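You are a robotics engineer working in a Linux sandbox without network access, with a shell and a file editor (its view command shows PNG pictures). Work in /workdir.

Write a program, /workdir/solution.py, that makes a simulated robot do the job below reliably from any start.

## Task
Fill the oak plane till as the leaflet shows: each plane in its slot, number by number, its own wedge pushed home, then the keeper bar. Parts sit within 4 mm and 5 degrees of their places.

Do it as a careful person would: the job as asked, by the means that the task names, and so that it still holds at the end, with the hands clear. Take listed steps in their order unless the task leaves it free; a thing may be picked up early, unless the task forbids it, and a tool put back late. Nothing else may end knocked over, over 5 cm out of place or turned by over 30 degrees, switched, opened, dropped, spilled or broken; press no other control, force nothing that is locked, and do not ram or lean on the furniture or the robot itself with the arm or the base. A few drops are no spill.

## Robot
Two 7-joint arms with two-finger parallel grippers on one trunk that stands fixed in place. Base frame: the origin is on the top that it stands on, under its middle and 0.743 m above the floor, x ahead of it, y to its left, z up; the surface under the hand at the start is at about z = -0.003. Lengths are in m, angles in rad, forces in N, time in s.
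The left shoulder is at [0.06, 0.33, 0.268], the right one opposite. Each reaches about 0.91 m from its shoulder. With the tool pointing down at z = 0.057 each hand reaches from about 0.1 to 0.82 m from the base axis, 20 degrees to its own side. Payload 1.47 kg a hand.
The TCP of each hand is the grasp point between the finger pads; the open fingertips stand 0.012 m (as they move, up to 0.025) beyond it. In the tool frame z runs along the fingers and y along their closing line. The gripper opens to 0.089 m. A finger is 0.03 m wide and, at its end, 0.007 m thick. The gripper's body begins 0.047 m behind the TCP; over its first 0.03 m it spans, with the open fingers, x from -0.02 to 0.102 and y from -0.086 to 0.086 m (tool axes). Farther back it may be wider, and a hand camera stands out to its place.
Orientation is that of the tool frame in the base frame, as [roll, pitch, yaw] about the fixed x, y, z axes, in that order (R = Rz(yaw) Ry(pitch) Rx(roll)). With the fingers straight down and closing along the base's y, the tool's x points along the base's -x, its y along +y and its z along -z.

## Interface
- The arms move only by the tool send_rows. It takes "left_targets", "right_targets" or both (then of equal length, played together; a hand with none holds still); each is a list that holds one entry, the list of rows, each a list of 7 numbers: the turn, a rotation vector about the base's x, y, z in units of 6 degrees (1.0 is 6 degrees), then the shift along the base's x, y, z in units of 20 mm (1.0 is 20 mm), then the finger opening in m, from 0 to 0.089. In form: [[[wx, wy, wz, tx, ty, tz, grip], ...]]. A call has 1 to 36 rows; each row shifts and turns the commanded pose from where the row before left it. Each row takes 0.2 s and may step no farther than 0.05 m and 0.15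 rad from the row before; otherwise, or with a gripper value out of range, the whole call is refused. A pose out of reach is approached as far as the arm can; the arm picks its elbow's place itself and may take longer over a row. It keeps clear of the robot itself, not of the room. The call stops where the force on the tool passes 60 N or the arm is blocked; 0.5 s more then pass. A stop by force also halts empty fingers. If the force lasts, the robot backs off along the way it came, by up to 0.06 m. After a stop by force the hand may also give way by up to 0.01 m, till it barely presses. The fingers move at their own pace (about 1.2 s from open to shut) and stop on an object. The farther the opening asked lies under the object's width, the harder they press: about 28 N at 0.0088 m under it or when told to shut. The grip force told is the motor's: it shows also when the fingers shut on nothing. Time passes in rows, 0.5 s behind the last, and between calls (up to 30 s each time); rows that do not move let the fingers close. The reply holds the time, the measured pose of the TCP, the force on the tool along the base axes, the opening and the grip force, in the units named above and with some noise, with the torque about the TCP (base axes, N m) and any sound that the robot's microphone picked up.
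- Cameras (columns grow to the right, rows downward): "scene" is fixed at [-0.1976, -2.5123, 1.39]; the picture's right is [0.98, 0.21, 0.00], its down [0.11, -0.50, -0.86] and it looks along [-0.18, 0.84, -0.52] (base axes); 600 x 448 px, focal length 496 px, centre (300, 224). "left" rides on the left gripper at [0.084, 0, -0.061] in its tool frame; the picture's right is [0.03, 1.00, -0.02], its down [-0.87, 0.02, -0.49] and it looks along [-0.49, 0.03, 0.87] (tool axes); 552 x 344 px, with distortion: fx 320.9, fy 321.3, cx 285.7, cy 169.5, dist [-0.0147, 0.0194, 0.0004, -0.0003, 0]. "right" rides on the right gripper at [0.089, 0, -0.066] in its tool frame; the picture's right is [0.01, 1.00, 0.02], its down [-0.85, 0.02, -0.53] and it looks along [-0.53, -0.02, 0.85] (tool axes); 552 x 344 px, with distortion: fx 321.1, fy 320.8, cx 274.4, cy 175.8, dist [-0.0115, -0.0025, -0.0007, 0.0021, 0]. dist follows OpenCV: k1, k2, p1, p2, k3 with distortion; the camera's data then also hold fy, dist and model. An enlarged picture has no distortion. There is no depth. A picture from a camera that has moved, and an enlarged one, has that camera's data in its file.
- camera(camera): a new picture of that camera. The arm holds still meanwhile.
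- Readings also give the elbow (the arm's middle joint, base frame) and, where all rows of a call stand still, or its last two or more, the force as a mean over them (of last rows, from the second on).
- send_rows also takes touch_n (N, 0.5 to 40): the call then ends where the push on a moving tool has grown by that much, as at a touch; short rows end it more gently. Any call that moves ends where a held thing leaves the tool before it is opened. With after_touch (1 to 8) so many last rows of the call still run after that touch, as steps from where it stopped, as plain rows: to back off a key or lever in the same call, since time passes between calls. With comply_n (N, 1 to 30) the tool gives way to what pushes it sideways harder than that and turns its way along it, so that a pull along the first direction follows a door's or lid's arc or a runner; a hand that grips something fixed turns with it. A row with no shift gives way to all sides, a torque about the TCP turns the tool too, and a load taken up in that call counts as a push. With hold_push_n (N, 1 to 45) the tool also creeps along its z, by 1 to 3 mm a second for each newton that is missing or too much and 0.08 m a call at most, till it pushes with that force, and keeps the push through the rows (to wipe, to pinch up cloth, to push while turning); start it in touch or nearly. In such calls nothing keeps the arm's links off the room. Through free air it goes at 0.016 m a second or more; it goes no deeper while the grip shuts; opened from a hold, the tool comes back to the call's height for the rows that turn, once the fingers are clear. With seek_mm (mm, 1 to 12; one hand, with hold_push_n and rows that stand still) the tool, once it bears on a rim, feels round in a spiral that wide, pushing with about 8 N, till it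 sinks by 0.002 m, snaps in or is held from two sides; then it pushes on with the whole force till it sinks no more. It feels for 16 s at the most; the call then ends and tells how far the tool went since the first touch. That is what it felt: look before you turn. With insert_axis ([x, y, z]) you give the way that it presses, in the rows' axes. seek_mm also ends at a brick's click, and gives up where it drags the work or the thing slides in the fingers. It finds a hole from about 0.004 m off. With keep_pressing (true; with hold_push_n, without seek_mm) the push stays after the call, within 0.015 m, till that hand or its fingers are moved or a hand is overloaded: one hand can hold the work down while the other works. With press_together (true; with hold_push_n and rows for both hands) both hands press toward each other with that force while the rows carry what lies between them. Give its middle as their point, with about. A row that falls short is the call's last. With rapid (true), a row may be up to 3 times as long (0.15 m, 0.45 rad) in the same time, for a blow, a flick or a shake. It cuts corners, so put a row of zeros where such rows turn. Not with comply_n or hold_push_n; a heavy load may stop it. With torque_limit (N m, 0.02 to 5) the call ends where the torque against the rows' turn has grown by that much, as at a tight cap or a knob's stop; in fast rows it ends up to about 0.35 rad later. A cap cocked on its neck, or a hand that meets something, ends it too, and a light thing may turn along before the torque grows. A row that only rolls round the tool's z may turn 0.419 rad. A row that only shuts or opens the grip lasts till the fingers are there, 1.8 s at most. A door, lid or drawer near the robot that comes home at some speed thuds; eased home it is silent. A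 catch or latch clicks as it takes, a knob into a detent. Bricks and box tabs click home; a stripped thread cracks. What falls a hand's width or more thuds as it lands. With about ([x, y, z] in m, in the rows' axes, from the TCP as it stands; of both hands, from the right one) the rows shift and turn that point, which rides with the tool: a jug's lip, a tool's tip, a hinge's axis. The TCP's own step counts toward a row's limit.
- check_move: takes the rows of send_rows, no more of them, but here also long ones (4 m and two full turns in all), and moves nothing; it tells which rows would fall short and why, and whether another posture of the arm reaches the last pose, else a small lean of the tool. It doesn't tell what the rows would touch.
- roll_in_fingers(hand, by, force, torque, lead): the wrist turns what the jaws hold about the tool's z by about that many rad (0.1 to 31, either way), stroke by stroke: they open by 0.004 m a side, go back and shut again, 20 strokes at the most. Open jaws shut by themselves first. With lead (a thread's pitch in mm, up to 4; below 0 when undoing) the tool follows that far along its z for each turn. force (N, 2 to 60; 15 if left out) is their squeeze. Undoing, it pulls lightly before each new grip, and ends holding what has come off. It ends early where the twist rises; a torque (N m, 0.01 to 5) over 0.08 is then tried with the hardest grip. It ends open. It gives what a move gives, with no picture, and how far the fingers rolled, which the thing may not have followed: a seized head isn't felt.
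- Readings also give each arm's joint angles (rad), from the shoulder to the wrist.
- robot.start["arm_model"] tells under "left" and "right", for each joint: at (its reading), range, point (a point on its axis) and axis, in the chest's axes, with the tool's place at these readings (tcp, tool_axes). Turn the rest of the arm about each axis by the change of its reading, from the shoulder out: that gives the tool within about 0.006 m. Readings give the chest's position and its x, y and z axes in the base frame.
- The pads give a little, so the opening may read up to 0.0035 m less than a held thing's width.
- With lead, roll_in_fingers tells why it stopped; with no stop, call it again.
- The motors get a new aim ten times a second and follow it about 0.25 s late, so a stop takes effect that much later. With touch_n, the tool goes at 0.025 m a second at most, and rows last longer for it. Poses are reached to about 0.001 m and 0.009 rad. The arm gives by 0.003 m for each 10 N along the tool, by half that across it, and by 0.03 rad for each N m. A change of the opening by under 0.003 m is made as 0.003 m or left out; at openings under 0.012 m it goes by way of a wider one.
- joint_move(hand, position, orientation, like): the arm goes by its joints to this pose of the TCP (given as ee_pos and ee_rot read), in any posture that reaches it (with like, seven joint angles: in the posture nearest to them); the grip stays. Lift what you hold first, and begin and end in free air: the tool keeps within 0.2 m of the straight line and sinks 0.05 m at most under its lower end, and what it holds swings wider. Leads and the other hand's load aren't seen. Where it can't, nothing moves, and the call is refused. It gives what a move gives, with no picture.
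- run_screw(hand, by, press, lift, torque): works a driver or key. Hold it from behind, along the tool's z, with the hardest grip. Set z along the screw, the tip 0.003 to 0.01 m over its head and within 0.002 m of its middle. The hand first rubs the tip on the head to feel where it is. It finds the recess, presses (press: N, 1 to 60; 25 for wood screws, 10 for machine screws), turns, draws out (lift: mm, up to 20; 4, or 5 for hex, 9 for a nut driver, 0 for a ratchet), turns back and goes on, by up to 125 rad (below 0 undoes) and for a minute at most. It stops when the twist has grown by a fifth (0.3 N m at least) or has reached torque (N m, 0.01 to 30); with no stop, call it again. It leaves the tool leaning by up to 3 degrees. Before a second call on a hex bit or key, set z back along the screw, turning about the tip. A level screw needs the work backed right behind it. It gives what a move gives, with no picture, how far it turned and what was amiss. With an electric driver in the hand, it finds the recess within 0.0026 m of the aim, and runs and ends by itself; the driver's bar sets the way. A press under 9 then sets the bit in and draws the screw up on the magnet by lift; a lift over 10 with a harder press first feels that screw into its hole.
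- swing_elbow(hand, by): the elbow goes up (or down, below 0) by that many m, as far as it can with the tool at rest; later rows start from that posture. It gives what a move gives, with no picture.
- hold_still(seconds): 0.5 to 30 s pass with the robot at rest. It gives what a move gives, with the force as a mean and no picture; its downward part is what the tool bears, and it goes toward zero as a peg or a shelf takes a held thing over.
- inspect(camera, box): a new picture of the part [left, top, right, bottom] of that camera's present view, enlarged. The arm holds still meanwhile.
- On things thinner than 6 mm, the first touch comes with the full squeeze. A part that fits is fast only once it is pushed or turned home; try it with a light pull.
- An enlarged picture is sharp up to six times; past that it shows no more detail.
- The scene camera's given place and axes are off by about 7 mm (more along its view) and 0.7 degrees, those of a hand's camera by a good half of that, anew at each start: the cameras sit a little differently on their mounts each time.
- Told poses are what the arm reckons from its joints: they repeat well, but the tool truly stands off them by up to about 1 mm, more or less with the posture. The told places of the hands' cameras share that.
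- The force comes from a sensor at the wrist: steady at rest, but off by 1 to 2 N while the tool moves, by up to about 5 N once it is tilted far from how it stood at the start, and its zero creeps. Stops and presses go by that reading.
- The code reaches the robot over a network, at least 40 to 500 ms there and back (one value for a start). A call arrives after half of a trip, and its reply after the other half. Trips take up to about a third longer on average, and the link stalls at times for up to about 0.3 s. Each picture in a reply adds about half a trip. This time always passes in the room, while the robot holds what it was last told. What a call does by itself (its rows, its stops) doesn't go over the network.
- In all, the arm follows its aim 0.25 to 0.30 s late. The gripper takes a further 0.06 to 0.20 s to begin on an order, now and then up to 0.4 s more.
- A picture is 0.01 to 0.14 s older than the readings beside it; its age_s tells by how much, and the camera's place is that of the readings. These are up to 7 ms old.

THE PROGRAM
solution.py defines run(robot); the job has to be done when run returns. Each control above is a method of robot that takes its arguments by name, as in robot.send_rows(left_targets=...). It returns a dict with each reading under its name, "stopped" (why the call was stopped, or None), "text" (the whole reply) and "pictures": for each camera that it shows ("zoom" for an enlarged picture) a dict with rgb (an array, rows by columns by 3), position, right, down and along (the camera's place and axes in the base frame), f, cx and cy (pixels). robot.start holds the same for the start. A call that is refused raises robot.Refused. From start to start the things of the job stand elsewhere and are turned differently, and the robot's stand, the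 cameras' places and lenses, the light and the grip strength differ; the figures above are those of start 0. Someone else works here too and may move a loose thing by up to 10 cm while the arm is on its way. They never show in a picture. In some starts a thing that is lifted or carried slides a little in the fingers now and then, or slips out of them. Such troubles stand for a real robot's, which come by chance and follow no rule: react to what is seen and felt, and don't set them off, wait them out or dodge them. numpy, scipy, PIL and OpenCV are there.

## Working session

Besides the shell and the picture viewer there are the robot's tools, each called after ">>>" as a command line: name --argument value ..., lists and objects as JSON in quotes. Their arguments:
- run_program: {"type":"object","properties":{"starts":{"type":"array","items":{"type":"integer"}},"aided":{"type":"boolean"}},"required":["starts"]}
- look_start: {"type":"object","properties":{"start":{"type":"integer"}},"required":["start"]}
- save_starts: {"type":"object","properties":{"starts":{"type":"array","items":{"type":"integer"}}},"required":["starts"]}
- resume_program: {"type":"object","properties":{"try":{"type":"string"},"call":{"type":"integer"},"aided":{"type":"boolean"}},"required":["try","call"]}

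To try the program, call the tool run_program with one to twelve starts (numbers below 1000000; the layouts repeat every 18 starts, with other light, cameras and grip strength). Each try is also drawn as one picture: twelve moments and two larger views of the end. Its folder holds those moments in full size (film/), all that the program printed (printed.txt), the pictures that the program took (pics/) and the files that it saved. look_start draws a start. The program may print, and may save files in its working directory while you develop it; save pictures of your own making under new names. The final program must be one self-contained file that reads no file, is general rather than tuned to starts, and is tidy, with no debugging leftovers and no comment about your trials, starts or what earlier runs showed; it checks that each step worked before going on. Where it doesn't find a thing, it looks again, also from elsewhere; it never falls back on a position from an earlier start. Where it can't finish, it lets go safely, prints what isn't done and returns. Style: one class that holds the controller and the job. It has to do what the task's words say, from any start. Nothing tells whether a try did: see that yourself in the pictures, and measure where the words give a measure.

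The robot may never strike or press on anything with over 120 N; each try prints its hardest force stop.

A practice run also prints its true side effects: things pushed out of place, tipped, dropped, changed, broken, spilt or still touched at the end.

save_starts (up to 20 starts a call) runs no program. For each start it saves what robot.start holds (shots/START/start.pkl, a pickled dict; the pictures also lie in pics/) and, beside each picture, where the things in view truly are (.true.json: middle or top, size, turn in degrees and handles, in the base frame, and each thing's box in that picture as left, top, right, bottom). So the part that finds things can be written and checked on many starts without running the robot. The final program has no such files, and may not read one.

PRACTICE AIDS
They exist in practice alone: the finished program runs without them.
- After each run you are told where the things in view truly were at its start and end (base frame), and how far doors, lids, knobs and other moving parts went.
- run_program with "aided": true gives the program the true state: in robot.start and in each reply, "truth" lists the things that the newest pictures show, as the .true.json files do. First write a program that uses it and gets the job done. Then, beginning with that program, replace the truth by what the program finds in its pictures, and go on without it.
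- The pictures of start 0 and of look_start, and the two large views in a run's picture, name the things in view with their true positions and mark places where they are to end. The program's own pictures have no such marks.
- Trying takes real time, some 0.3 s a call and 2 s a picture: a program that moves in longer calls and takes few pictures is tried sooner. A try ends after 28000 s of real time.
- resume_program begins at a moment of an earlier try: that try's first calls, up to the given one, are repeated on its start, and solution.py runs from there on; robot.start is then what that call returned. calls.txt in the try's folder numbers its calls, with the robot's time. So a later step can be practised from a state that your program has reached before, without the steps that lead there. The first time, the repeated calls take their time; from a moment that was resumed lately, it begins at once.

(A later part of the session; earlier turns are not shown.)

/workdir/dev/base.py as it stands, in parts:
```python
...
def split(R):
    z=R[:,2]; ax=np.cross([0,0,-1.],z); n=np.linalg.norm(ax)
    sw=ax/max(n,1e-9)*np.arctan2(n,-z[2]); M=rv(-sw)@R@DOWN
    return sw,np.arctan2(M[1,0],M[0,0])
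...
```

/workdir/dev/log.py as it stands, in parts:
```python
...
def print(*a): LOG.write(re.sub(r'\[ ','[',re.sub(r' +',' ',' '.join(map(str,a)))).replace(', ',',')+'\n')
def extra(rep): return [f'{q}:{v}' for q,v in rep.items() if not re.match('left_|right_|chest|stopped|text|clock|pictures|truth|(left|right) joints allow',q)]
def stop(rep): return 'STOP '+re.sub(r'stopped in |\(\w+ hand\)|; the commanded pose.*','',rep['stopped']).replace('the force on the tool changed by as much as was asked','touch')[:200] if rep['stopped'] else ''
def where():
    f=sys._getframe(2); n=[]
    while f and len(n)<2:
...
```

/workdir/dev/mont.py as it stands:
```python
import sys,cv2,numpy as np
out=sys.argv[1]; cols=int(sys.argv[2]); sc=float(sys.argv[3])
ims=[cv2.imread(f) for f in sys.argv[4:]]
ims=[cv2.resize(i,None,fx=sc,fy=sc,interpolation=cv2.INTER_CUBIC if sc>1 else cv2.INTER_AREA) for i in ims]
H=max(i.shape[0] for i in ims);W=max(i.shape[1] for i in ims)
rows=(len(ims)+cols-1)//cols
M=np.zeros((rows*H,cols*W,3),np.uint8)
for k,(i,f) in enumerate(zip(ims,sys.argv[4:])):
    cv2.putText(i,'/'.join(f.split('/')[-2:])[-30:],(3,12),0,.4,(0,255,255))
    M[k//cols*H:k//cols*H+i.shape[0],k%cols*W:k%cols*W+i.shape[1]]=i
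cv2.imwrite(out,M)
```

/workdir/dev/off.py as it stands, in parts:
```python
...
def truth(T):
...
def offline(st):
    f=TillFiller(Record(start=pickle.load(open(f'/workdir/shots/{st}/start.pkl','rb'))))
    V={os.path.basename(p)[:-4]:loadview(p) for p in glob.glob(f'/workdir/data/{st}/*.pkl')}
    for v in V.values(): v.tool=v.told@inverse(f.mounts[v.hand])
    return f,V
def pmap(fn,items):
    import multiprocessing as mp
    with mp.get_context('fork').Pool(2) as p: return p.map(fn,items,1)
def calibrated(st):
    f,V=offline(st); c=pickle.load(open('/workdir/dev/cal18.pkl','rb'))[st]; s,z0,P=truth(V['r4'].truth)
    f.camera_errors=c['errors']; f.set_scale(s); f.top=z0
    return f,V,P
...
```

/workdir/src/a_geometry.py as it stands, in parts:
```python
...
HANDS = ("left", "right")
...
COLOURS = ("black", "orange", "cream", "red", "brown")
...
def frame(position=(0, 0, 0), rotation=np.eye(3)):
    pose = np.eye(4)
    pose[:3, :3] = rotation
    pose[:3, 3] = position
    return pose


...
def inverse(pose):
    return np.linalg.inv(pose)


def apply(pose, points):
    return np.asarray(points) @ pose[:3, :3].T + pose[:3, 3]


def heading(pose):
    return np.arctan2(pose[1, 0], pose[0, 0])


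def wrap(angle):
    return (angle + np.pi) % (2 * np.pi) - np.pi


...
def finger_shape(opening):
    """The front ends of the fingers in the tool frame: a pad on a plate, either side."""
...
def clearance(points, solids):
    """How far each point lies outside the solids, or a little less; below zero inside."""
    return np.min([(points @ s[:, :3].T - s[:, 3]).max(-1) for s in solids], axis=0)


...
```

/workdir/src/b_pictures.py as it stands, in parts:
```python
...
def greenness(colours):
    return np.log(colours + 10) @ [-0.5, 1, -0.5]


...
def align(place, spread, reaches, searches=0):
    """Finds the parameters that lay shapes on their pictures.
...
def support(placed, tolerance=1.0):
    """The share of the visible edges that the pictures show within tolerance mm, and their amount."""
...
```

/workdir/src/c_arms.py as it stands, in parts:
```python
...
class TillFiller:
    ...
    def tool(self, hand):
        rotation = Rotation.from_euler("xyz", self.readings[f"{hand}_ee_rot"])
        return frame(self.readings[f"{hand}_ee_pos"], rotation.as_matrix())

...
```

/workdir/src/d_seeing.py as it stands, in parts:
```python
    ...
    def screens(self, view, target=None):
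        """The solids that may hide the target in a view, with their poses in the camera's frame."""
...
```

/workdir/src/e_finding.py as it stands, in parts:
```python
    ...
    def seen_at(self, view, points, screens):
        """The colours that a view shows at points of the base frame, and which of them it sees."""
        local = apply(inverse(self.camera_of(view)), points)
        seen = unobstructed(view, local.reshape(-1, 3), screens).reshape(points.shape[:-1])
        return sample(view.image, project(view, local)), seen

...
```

```bash
cd /workdir && cat > dev/t14.py <<'EOF'
from off import *
def one(st):
    f,V=offline(st); out=[]
    for h in HANDS:
        views=[V[h[0]+'f0'],V[h[0]+'f1']]; fingers=finger_shape(views[0].opening); R=[]; t=time.time()
        for d in (-.021,-.014,-.007,0,.007,.014,.021):
            place=lambda s:[(v,fingers,inverse(f.mounts[h]@frame(s+[0,0,d])),[]) for v in views]
            s=align(place,[.004,.004,.003],(2,1,.6,.4),searches=2); R.append((support(place(s),.3)[0],*((s+[0,0,d])*1e3)))
        R=np.array(R); out.append('%s %s best %s %.1fs'%(h[0],R[:,0],R[R[:,0].argmax(),1:],time.time()-t))
    print(st,*out)
pmap(one,range(18))
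EOF
cd dev && python3 t14.py
```

```text
1 l [0.42 0.79 0.79 0.79 0.54 0.47 0.48] best [ 2.34  0.71 -4.04] 0.2s r [0.52 0.8  0.8  0.8  0.8  0.41 0.41] best [-2.16  1.93 -2.56] 0.2s
3 l [0.27 0.28 0.39 0.43 0.61 0.6  0.47] best [-0.34 -5.17  8.41] 0.2s r [0.46 0.37 0.81 0.81 0.49 0.44 0.41] best [-2.99 -4.13 -5.65] 0.2s
5 l [0.36 0.23 0.75 0.74 0.75 0.75 0.39] best [-2.05 -0.93  3.1 ] 0.2s r [0.36 0.38 0.79 0.79 0.79 0.52 0.49] best [ 5.4   1.23 -0.57] 0.2s
7 l [0.29 0.36 0.74 0.74 0.75 0.75 0.44] best [ 1.09 -2.61  5.68] 0.2s r [0.42 0.45 0.85 0.85 0.85 0.85 0.55] best [-0.84  0.33  5.35] 0.2s
9 l [0.29 0.33 0.76 0.76 0.76 0.45 0.34] best [ 1.2  -2.15  0.81] 0.2s r [0.36 0.8  0.8  0.8  0.48 0.49 0.43] best [ 6.59  1.08 -7.03] 0.2s
11 l [0.39 0.38 0.72 0.73 0.73 0.73 0.45] best [-0.19 -0.64  1.6 ] 0.2s r [0.43 0.43 0.79 0.79 0.79 0.54 0.48] best [-0.19 -4.61 -0.82] 0.2s
13 l [0.24 0.25 0.35 0.72 0.72 0.72 0.72] best [ 5.36 -1.87  7.26] 0.2s r [0.37 0.79 0.79 0.79 0.79 0.79 0.79] best [-1.33 -0.42  1.55] 0.2s
15 l [0.37 0.64 0.64 0.64 0.64 0.64 0.38] best [-0.38 -1.06 -1.27] 0.2s r [0.35 0.4  0.77 0.77 0.77 0.77 0.5 ] best [ 0.95 -0.24 -3.79] 0.2s
17 l [0.29 0.77 0.77 0.76 0.48 0.47 0.4 ] best [ 3.7   2.02 -2.77] 0.2s r [0.31 0.32 0.84 0.84 0.84 0.84 0.84] best [ 2.88 -3.42  5.78] 0.2s
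0 l [0.7  0.7  0.7  0.55 0.57 0.49 0.5 ] best [  1.61  -4.91 -11.23] 0.2s r [0.3  0.81 0.81 0.81 0.81 0.44 0.37] best [ 2.89  0.21 -2.5 ] 0.2s
2 l [0.2  0.24 0.22 0.73 0.74 0.73 0.74] best [-0.91 -6.37 10.78] 0.2s r [0.36 0.31 0.42 0.78 0.78 0.78 0.49] best [2.92 0.52 4.53] 0.2s
4 l [0.5  0.78 0.78 0.78 0.78 0.42 0.53] best [-0.19 -3.32 -4.85] 0.2s r [0.3  0.46 0.8  0.79 0.79 0.79 0.46] best [ 5.47 -3.65  2.26] 0.2s
6 l [0.76 0.76 0.76 0.77 0.5  0.48 0.49] best [-0.    0.1  -4.13] 0.2s r [0.37 0.3  0.82 0.82 0.82 0.82 0.82] best [ 4.83 -0.62  6.58] 0.2s
8 l [0.49 0.49 0.81 0.81 0.81 0.56 0.52] best [-2.   -3.58  0.08] 0.2s r [0.4  0.82 0.82 0.83 0.56 0.58 0.46] best [-0.7  -0.61 -3.04] 0.2s
10 l [0.43 0.75 0.75 0.47 0.45 0.4  0.44] best [  3.32  -9.19 -11.81] 0.2s r [0.37 0.83 0.83 0.83 0.83 0.5  0.5 ] best [-0.8  -0.57  0.6 ] 0.2s
12 l [0.38 0.42 0.8  0.8  0.8  0.55 0.48] best [ 0.   -1.1   3.34] 0.2s r [0.4  0.49 0.73 0.73 0.73 0.47 0.43] best [-0.75 -2.57 -0.18] 0.2s
14 l [0.37 0.74 0.74 0.74 0.74 0.43 0.42] best [-2.76 -0.06 -6.52] 0.2s r [0.4  0.35 0.37 0.44 0.81 0.81 0.81] best [-2.97 -0.4  13.1 ] 0.2s
16 l [0.35 0.37 0.82 0.82 0.82 0.82 0.42] best [-2.61 -1.29  1.77] 0.2s r [0.48 0.5  0.51 0.8  0.8  0.8  0.8 ] best [ 2.56  3.01 11.69] 0.2s
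```

```bash
cd /workdir && cat > dev/t15.py <<'EOF'
from off import *
def core(shape):
    p=shape.middle+shape.size*np.random.default_rng(0).uniform(-.5,.5,(600,3)); return p[clearance(p,shape.solids)<-.002][:60]
def one(st):
    f,V,P=calibrated(st); R=[]; M=[]
    for t in f.things: t.pose=P.get(t.name)
    for n in('r0','r1','r2','r3','l0','l1','l2','l3','r1_0','r1_1','r2_0','r2_1','r2_2'):
        v=V[n]; px=v.image[::4,::4].reshape(-1,3); g=greenness(px); m=px[g>np.percentile(g,97)*.6]; mat=np.median(m,0); M.append((n,mat.round(),round(float(np.median(g[g>np.percentile(g,97)*.6])),2)))
        for t in f.parts+[f.till]:
            if t.pose is None: continue
            c,seen=f.seen_at(v,apply(t.pose,core(t.shape)),f.screens(v,t))
            if seen.sum()>30: R.append((st,n,t.name,np.median(c[seen],0),mat))
    if st<5: print(st,*M[:3],*M[4:6],*M[8:10])
    return R
R=sum(pmap(one,range(18)),[]); pickle.dump(R,open('/tmp/col.pkl','wb'))
A=np.array([[1,-1,0],[0,1,-1],[1/3,1/3,1/3]])
for name in sorted({r[2] for r in R}):
    C=np.log(np.array([r[3] for r in R if r[2]==name])+5);M=np.log(np.array([r[4] for r in R if r[2]==name])+5)
    print('%-14s'%name,len(C),'raw',(C@A.T).mean(0),(C@A.T).std(0),'rel',((C-M)@A.T).mean(0),((C-M)@A.T).std(0))
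M=np.log(np.array([r[4] for r in R])+5)@A.T; print(M.mean(0),M.std(0))
EOF
cd dev && python3 t15.py; grep -h "^cal" ../runs/01[01]*/log.txt | cut -c1-220
```

```text
cal 0.5276589872710244 0.9982929024174343 -0.0002017761263380085 [array([1.3,-0.2,-3.8,-0.4,0.4,-0.3]),array([-2.3,2. ,-2.5,0. ,-0. ,-0.2])] [-0.5 1.3 -0. 0. 0. 0.4] [(347,552,3),(347,552,3),(347,552,3),(347,552,3),(347,
cal 0.5733540061784671 1.004711864630396 -0.0018713473618513525 [array([3.8,-9.6,-11.6,-0.2,-0.3,-0.1]),array([-0.1,-0.6,0.5,-0. ,-0.3,0.1])] [-0.5 -0.7 -0. 0. 0. 0.3] [(347,552,3),(347,552,3),(347,552,3),(347,552,3),(34
cal 0.5867936448843338 0.9952156307607237 0.0023586764429392284 [array([-2.5,-0.4,-6.3,-0.2,-0.1,0.2]),array([-1.8,-0.4,13. ,0. ,-0.5,0.2])] [0.6 -0.5 -0. 0. 0. 0.3] [(347,552,3),(347,552,3),(347,552,3),(347,552,3),(347,
cal 0.4297988791262419 0.9963431084727415 0.0021752806261531787 [array([8.8,2.3,12.9,-0.4,-0.9,0.8]),array([2.3,-0.1,4.8,-0.3,0.2,-0.3])] [-1.5 1.6 0. 0. 0. -0.7] [(347,552,3),(347,552,3),(347,552,3),(347,552,3),(347,552multiprocessing.pool.RemoteTraceback: 
"""
Traceback (most recent call last):
  File "/workdir/dev/t15.py", line 8, in one
    v=V[n]; px=v.image[::4,::4].reshape(-1,3); g=greenness(px); m=px[g>np.percentile(g,97)*.6]; mat=np.median(m,0); M.append((n,mat.round(),round(float(np.median(g[g>np.percentile(g,97)*.6])),2)))
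      ~^^^
KeyError: 'l3'
"""

The above exception was the direct cause of the following exception:

Traceback (most recent call last):
  File "/workdir/dev/t15.py", line 15, in <module>
    R=sum(pmap(one,range(18)),[]); pickle.dump(R,open('/tmp/col.pkl','wb'))
          ~~~~^^^^^^^^^^^^^^^
  File "/workdir/dev/off.py", line 45, in pmap
    with mp.get_context('fork').Pool(2) as p: return p.map(fn,items,1)
                                                     ~~~~~^^^^^^^^^^^^
KeyError: 'l3'
```

```bash
cd /workdir && python3 dev/mont.py /tmp/a.png 3 1 data/6/{r0,r1,r2,r3,l0,l1,l2,l3,rs}.png
```

```text
[ WARN:0@0.042] global loadsave.cpp:275 findDecoder imread_('data/6/l3.png'): can't open/read file: check file path/integrity
Traceback (most recent call last):
  File "/workdir/dev/mont.py", line 4, in <module>
    ims=[cv2.resize(i,None,fx=sc,fy=sc,interpolation=cv2.INTER_CUBIC if sc>1 else cv2.INTER_AREA) for i in ims]
         ~~~~~~~~~~^^^^^^^^^^^^^^^^^^^^^^^^^^^^^^^^^^^^^^^^^^^^^^^^^^^^^^^^^^^^^^^^^^^^^^^^^^^^^^
cv2.error: OpenCV(4.12.0) /io/opencv/modules/imgproc/src/resize.cpp:4208: error: (-215:Assertion failed) !ssize.empty() in function 'resize'
```

View /tmp/a.png

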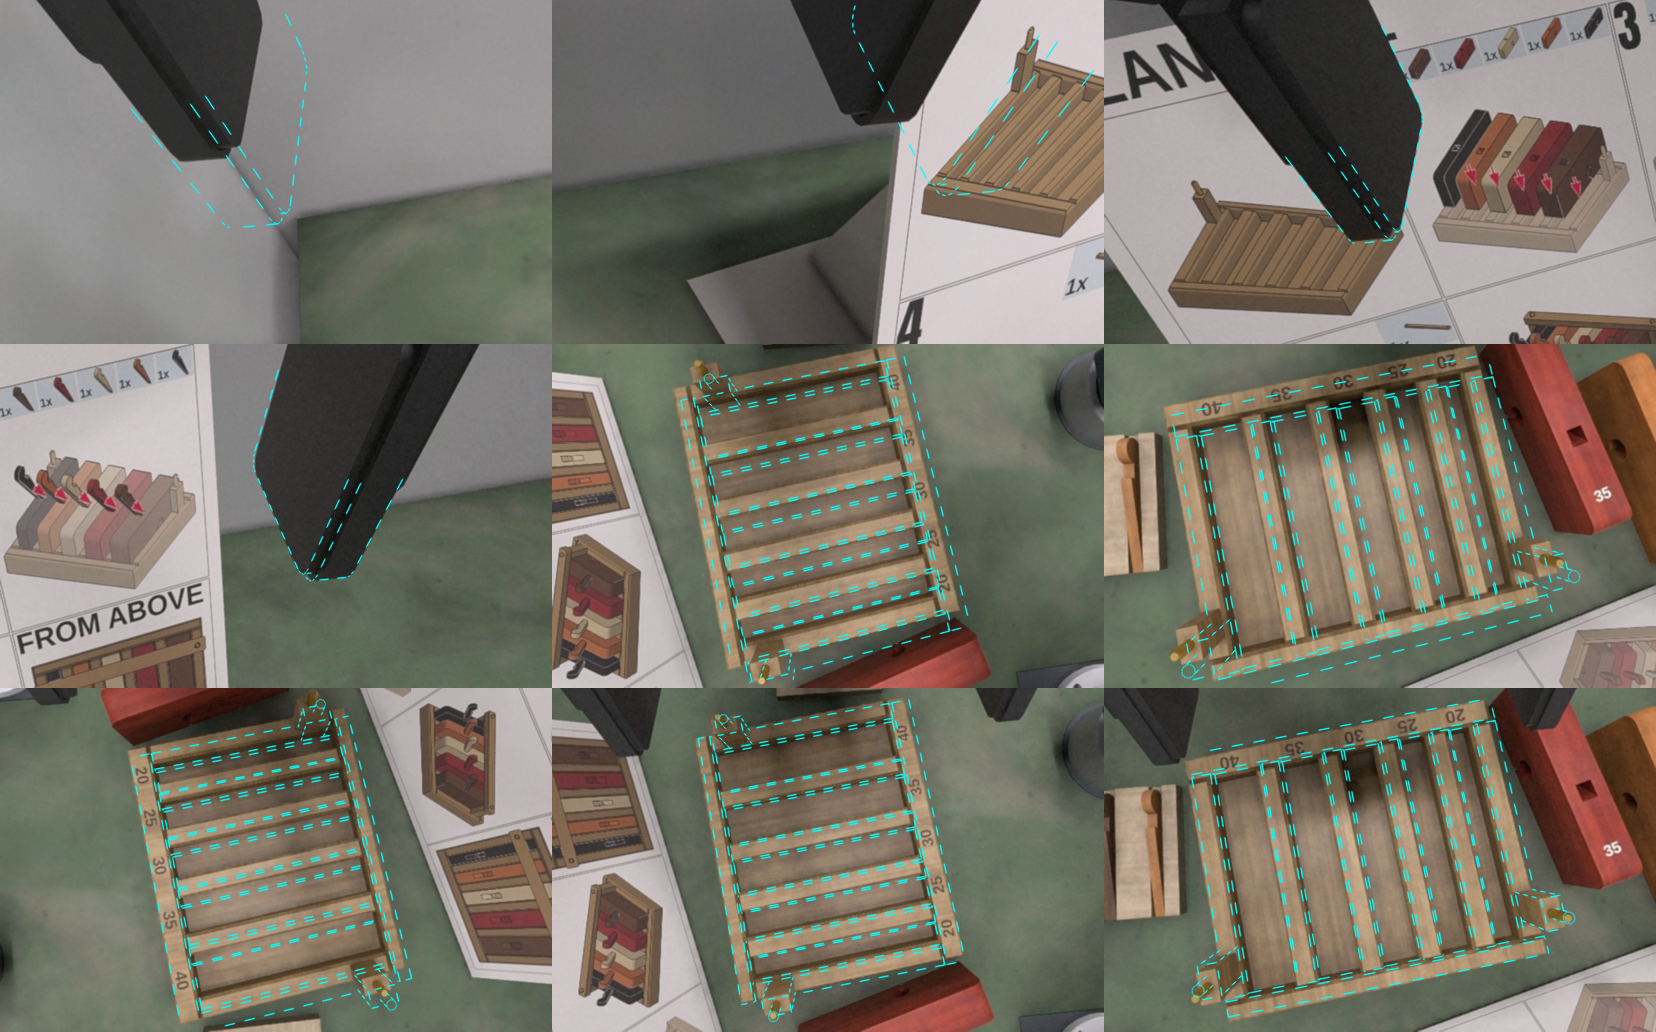

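```bash
cd /workdir/dev && sed -i "s/^        v=V\[n\]; px/        if n not in V: continue\n        v=V[n]; px/" t15.py && python3 t15.py | sed 's/array//g; s/, dtype=float32//g' && cd .. && python3 dev/mont.py /tmp/b.png 3 1 data/6/{r0,r1,r2,r3,l0,l1}.png
```

```text
0 ('r0', ([ 93., 108.,  75.]), 0.22) ('r1', ([83., 95., 66.]), 0.22) ('r2', ([85., 98., 68.]), 0.22) ('l0', ([ 84., 100.,  66.]), 0.26) ('l1', ([ 87., 102.,  68.]), 0.26) ('r1_0', ([140., 155., 108.]), 0.21) ('r1_1', ([102., 113.,  77.]), 0.22)
2 ('r0', ([61., 76., 53.]), 0.26) ('r1', ([73., 92., 64.]), 0.26) ('r2', ([77., 97., 68.]), 0.26) ('l0', ([ 89., 104.,  86.]), 0.15) ('l1', ([66., 77., 63.]), 0.16) ('r1_0', ([74., 87., 68.]), 0.17) ('r1_1', ([62., 72., 57.]), 0.17)
4 ('r0', ([73., 78., 56.]), 0.17) ('r1', ([77., 83., 59.]), 0.17) ('r2', ([92., 99., 71.]), 0.18) ('l0', ([ 94., 108.,  72.]), 0.25) ('l1', ([ 96., 110.,  72.]), 0.25) ('r1_0', ([ 94., 109.,  80.]), 0.2) ('r1_1', ([84., 95., 69.]), 0.22)
black plane    55 raw [0.06 0.15 3.74] [0.07 0.08 0.44] rel [ 0.19 -0.11 -0.8 ] [0.04 0.08 0.43]
black wedge    74 raw [0.1  0.13 3.82] [0.08 0.08 0.42] rel [ 0.23 -0.12 -0.64] [0.05 0.07 0.4 ]
brown plane    56 raw [0.25 0.26 4.45] [0.07 0.09 0.27] rel [ 0.37  0.01 -0.08] [0.05 0.09 0.26]
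brown wedge    78 raw [0.26 0.26 4.31] [0.07 0.09 0.32] rel [ 0.39  0.01 -0.15] [0.06 0.1  0.29]
cream plane    44 raw [0.12 0.25 4.99] [0.06 0.07 0.39] rel [ 0.24 -0.    0.44] [0.05 0.06 0.37]
cream wedge    64 raw [0.1  0.25 5.09] [0.06 0.07 0.3 ] rel [0.23 0.   0.64] [0.04 0.07 0.27]
keeper bar     46 raw [0.2  0.34 4.83] [0.05 0.08 0.17] rel [0.32 0.09 0.37] [0.04 0.07 0.15]
orange plane   54 raw [0.45 0.54 4.39] [0.09 0.16 0.49] rel [ 0.56  0.28 -0.11] [0.07 0.15 0.46]
orange wedge   77 raw [0.42 0.51 4.62] [0.1  0.17 0.35] rel [0.55 0.25 0.16] [0.08 0.17 0.32]
red plane      48 raw [0.67 0.23 4.41] [0.13 0.17 0.33] rel [ 0.79 -0.02 -0.12] [0.1  0.17 0.29]
red wedge      77 raw [0.67 0.23 4.35] [0.12 0.17 0.29] rel [ 0.8  -0.02 -0.1 ] [0.1  0.18 0.26]
till           84 raw [0.19 0.33 4.66] [0.06 0.09 0.19] rel [0.31 0.07 0.17] [0.05 0.08 0.19]
[-0.13  0.25  4.49] [0.06 0.08 0.14]
```

View /tmp/b.png

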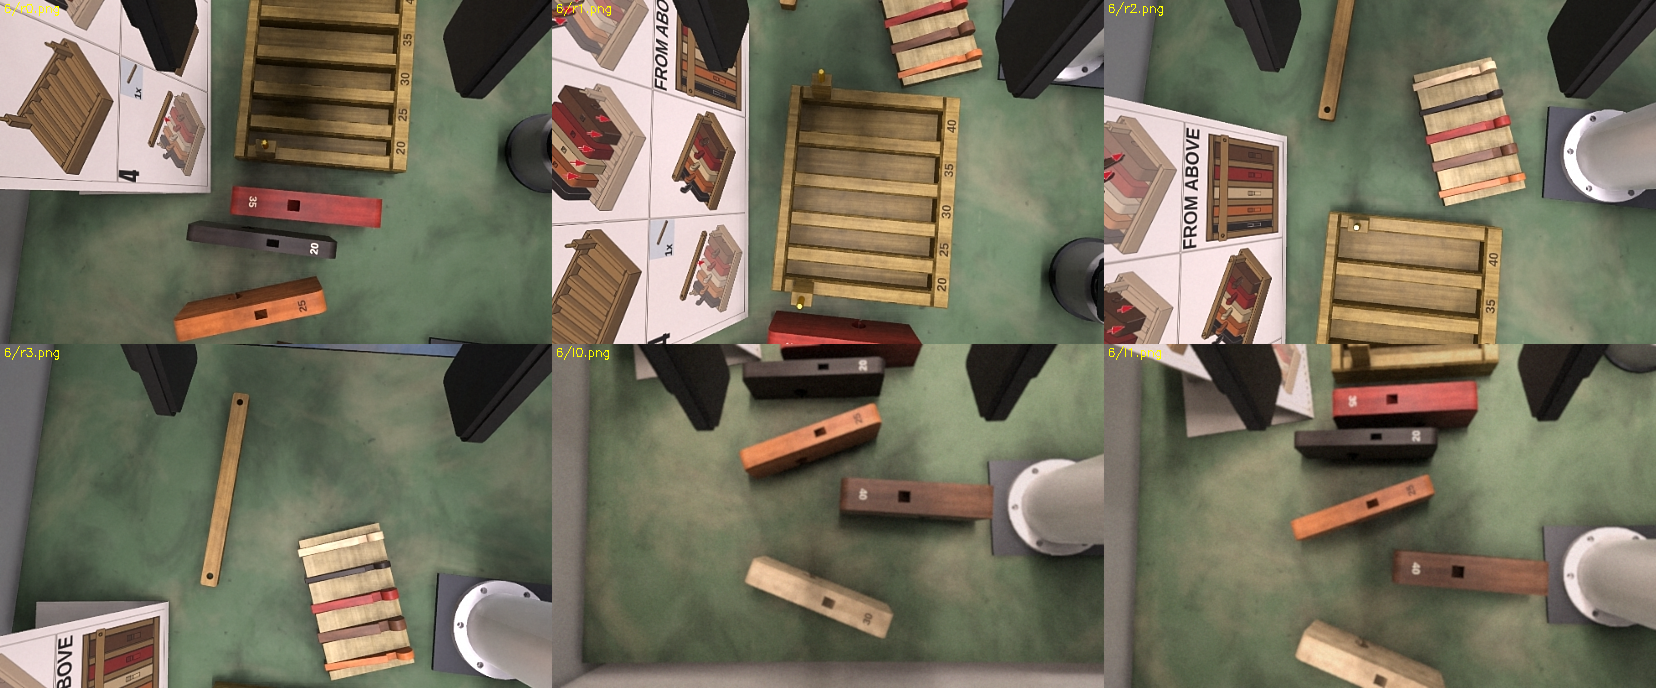

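```bash
cd /workdir/dev && python3 - <<'EOF'
from off import *
for st in range(18):
    f,V=offline(st); T=V['r4'].truth; s,z0,P=truth(T)
    r=T['wedge rest']; R=P['wedge rest']
    w=[(n[0:3],(apply(inverse(R),T[n]['centre'])[:2]*1e3/s).round(),round(np.degrees(wrap(heading(P[n])-heading(R))))) for n in T if n.endswith('wedge') and n.split()[0] in COLOURS and T[n]['foot_top_z'][0]>z0+.004]
    print(st,'%.2f'%s,np.array(r['size'])*1e3/s,r['yaw'],' '.join('%s%d,%d,%d'%(a,*b,c) for a,b,c in w),'|',f.tool('left')[:3,3],f.tool('right')[:3,3],[n for n in T if not n.endswith(('plane','wedge')) and n not in('wedge rest','leaflet','keeper bar','oak plane till')])
EOF
python3 mont.py /tmp/b.png 3 1 ../data/0/r2_{0,1,2}.png
```

```text
0 0.98 [223.83 114.47  14.31] -81.0 bla-92,3,90 ora47,2,90 red0,2,90 bro-45,3,90 | [0.15 0.61 0.31] [0.39 0.07 0.32] ['flat blue tin']
1 0.96 [212.56 121.46  15.71] -98.0 bla-88,2,90 ora44,2,90 cre0,2,90 red88,2,90 bro-44,2,90 | [0.37 0.52 0.35] [0.39 0.04 0.35] ['flat blue tin']
2 0.93 [228.88 123.57  15.04] -91.0 ora-94,3,90 cre95,3,90 red1,2,90 bro-46,2,90 | [0.38 0.54 0.34] [0.38 0.08 0.36] ['flat blue tin']
3 1.07 [200.18 120.11  12.1 ] -92.0 bla41,1,90 ora-82,3,90 red0,2,90 bro-41,2,90 | [0.39 0.51 0.29] [0.39 0.06 0.36] ['flat blue tin']
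4 0.97 [211.5  133.09  13.41] -76.0 bla45,2,-90 ora-86,2,-90 cre89,1,-90 bro-42,2,-90 | [0.36 0.51 0.35] [0.39 0.06 0.32] ['flat blue tin']
5 1.08 [185.91 110.07  12.02] -87.0 bla38,3,90 red0,3,90 bro-38,3,90 | [0.37 0.52 0.34] [0.46 0.   0.3 ] []
6 0.97 [194.99 115.55  13.41] -71.0 bla40,2,90 ora-80,2,90 cre80,2,90 red0,2,90 bro-40,2,90 | [0.47 0.37 0.3 ] [ 0.46 -0.01  0.31] []
7 0.97 [202.21 133.09  14.44] -80.0 bla41,3,90 red1,3,90 bro-41,3,90 | [0.39 0.51 0.34] [0.46 0.07 0.25] ['flat blue tin']
8 0.99 [212.12 116.62  14.07] -92.0 bla44,2,90 ora-87,3,90 cre87,2,90 red1,2,90 | [0.4  0.43 0.35] [0.46 0.03 0.26] []
9 0.99 [199.68 128.73  15.2 ] -92.0 ora-82,3,90 bla41,2,90 cre82,2,90 red0,2,90 bro-41,3,90 | [0.37 0.53 0.31] [0.46 0.03 0.33] ['flat blue tin']
10 0.93 [207.22 126.27  16.19] -91.0 ora-85,2,90 red0,2,90 bro-43,2,90 bla42,2,90 | [0.39 0.51 0.28] [0.46 0.04 0.27] ['flat blue tin']
11 1.06 [196.45 105.28  12.22] -78.0 bla41,2,90 ora-81,2,90 cre81,3,90 red0,2,90 | [0.36 0.44 0.31] [0.45 0.08 0.25] []
12 1.04 [211.1  117.6   13.49] -91.0 bla43,3,90 ora-87,2,90 cre-43,2,90 red87,2,90 bro0,2,90 | [0.34 0.45 0.35] [0.45 0.09 0.29] ['flat blue tin']
13 1.08 [184.   119.88  13.01] -83.0 bla38,2,90 ora-76,3,90 red-38,2,90 bro-1,2,90 | [0.47 0.44 0.32] [0.46 0.03 0.34] []
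14 0.97 [223.88 134.12  14.44] -95.0 ora-92,3,-90 cre-46,3,-90 bro0,3,-90 red92,3,-90 | [0.39 0.51 0.31] [0.39 0.04 0.31] ['flat blue tin']
15 1.06 [190.6  112.28  13.21] -81.0 red-1,2,90 ora-79,3,90 bro-40,2,90 bla38,2,90 | [0.39 0.51 0.28] [0.46 0.02 0.35] []
16 1.06 [195.32 117.95  14.15] -75.0 red0,2,90 ora-80,3,90 bro-40,2,90 | [0.07 0.73 0.35] [0.39 0.05 0.28] ['flat blue tin', 'flat brown box inner wall', 'flat brown box wall top', 'flat brown box front wall', 'flat brown box left front ear']
17 1.04 [206.28 114.71  13.49] -96.0 ora-85,2,90 cre85,2,90 red1,2,90 bro-42,2,90 | [0.42 0.48 0.25] [0.46 0.03 0.34] []
```

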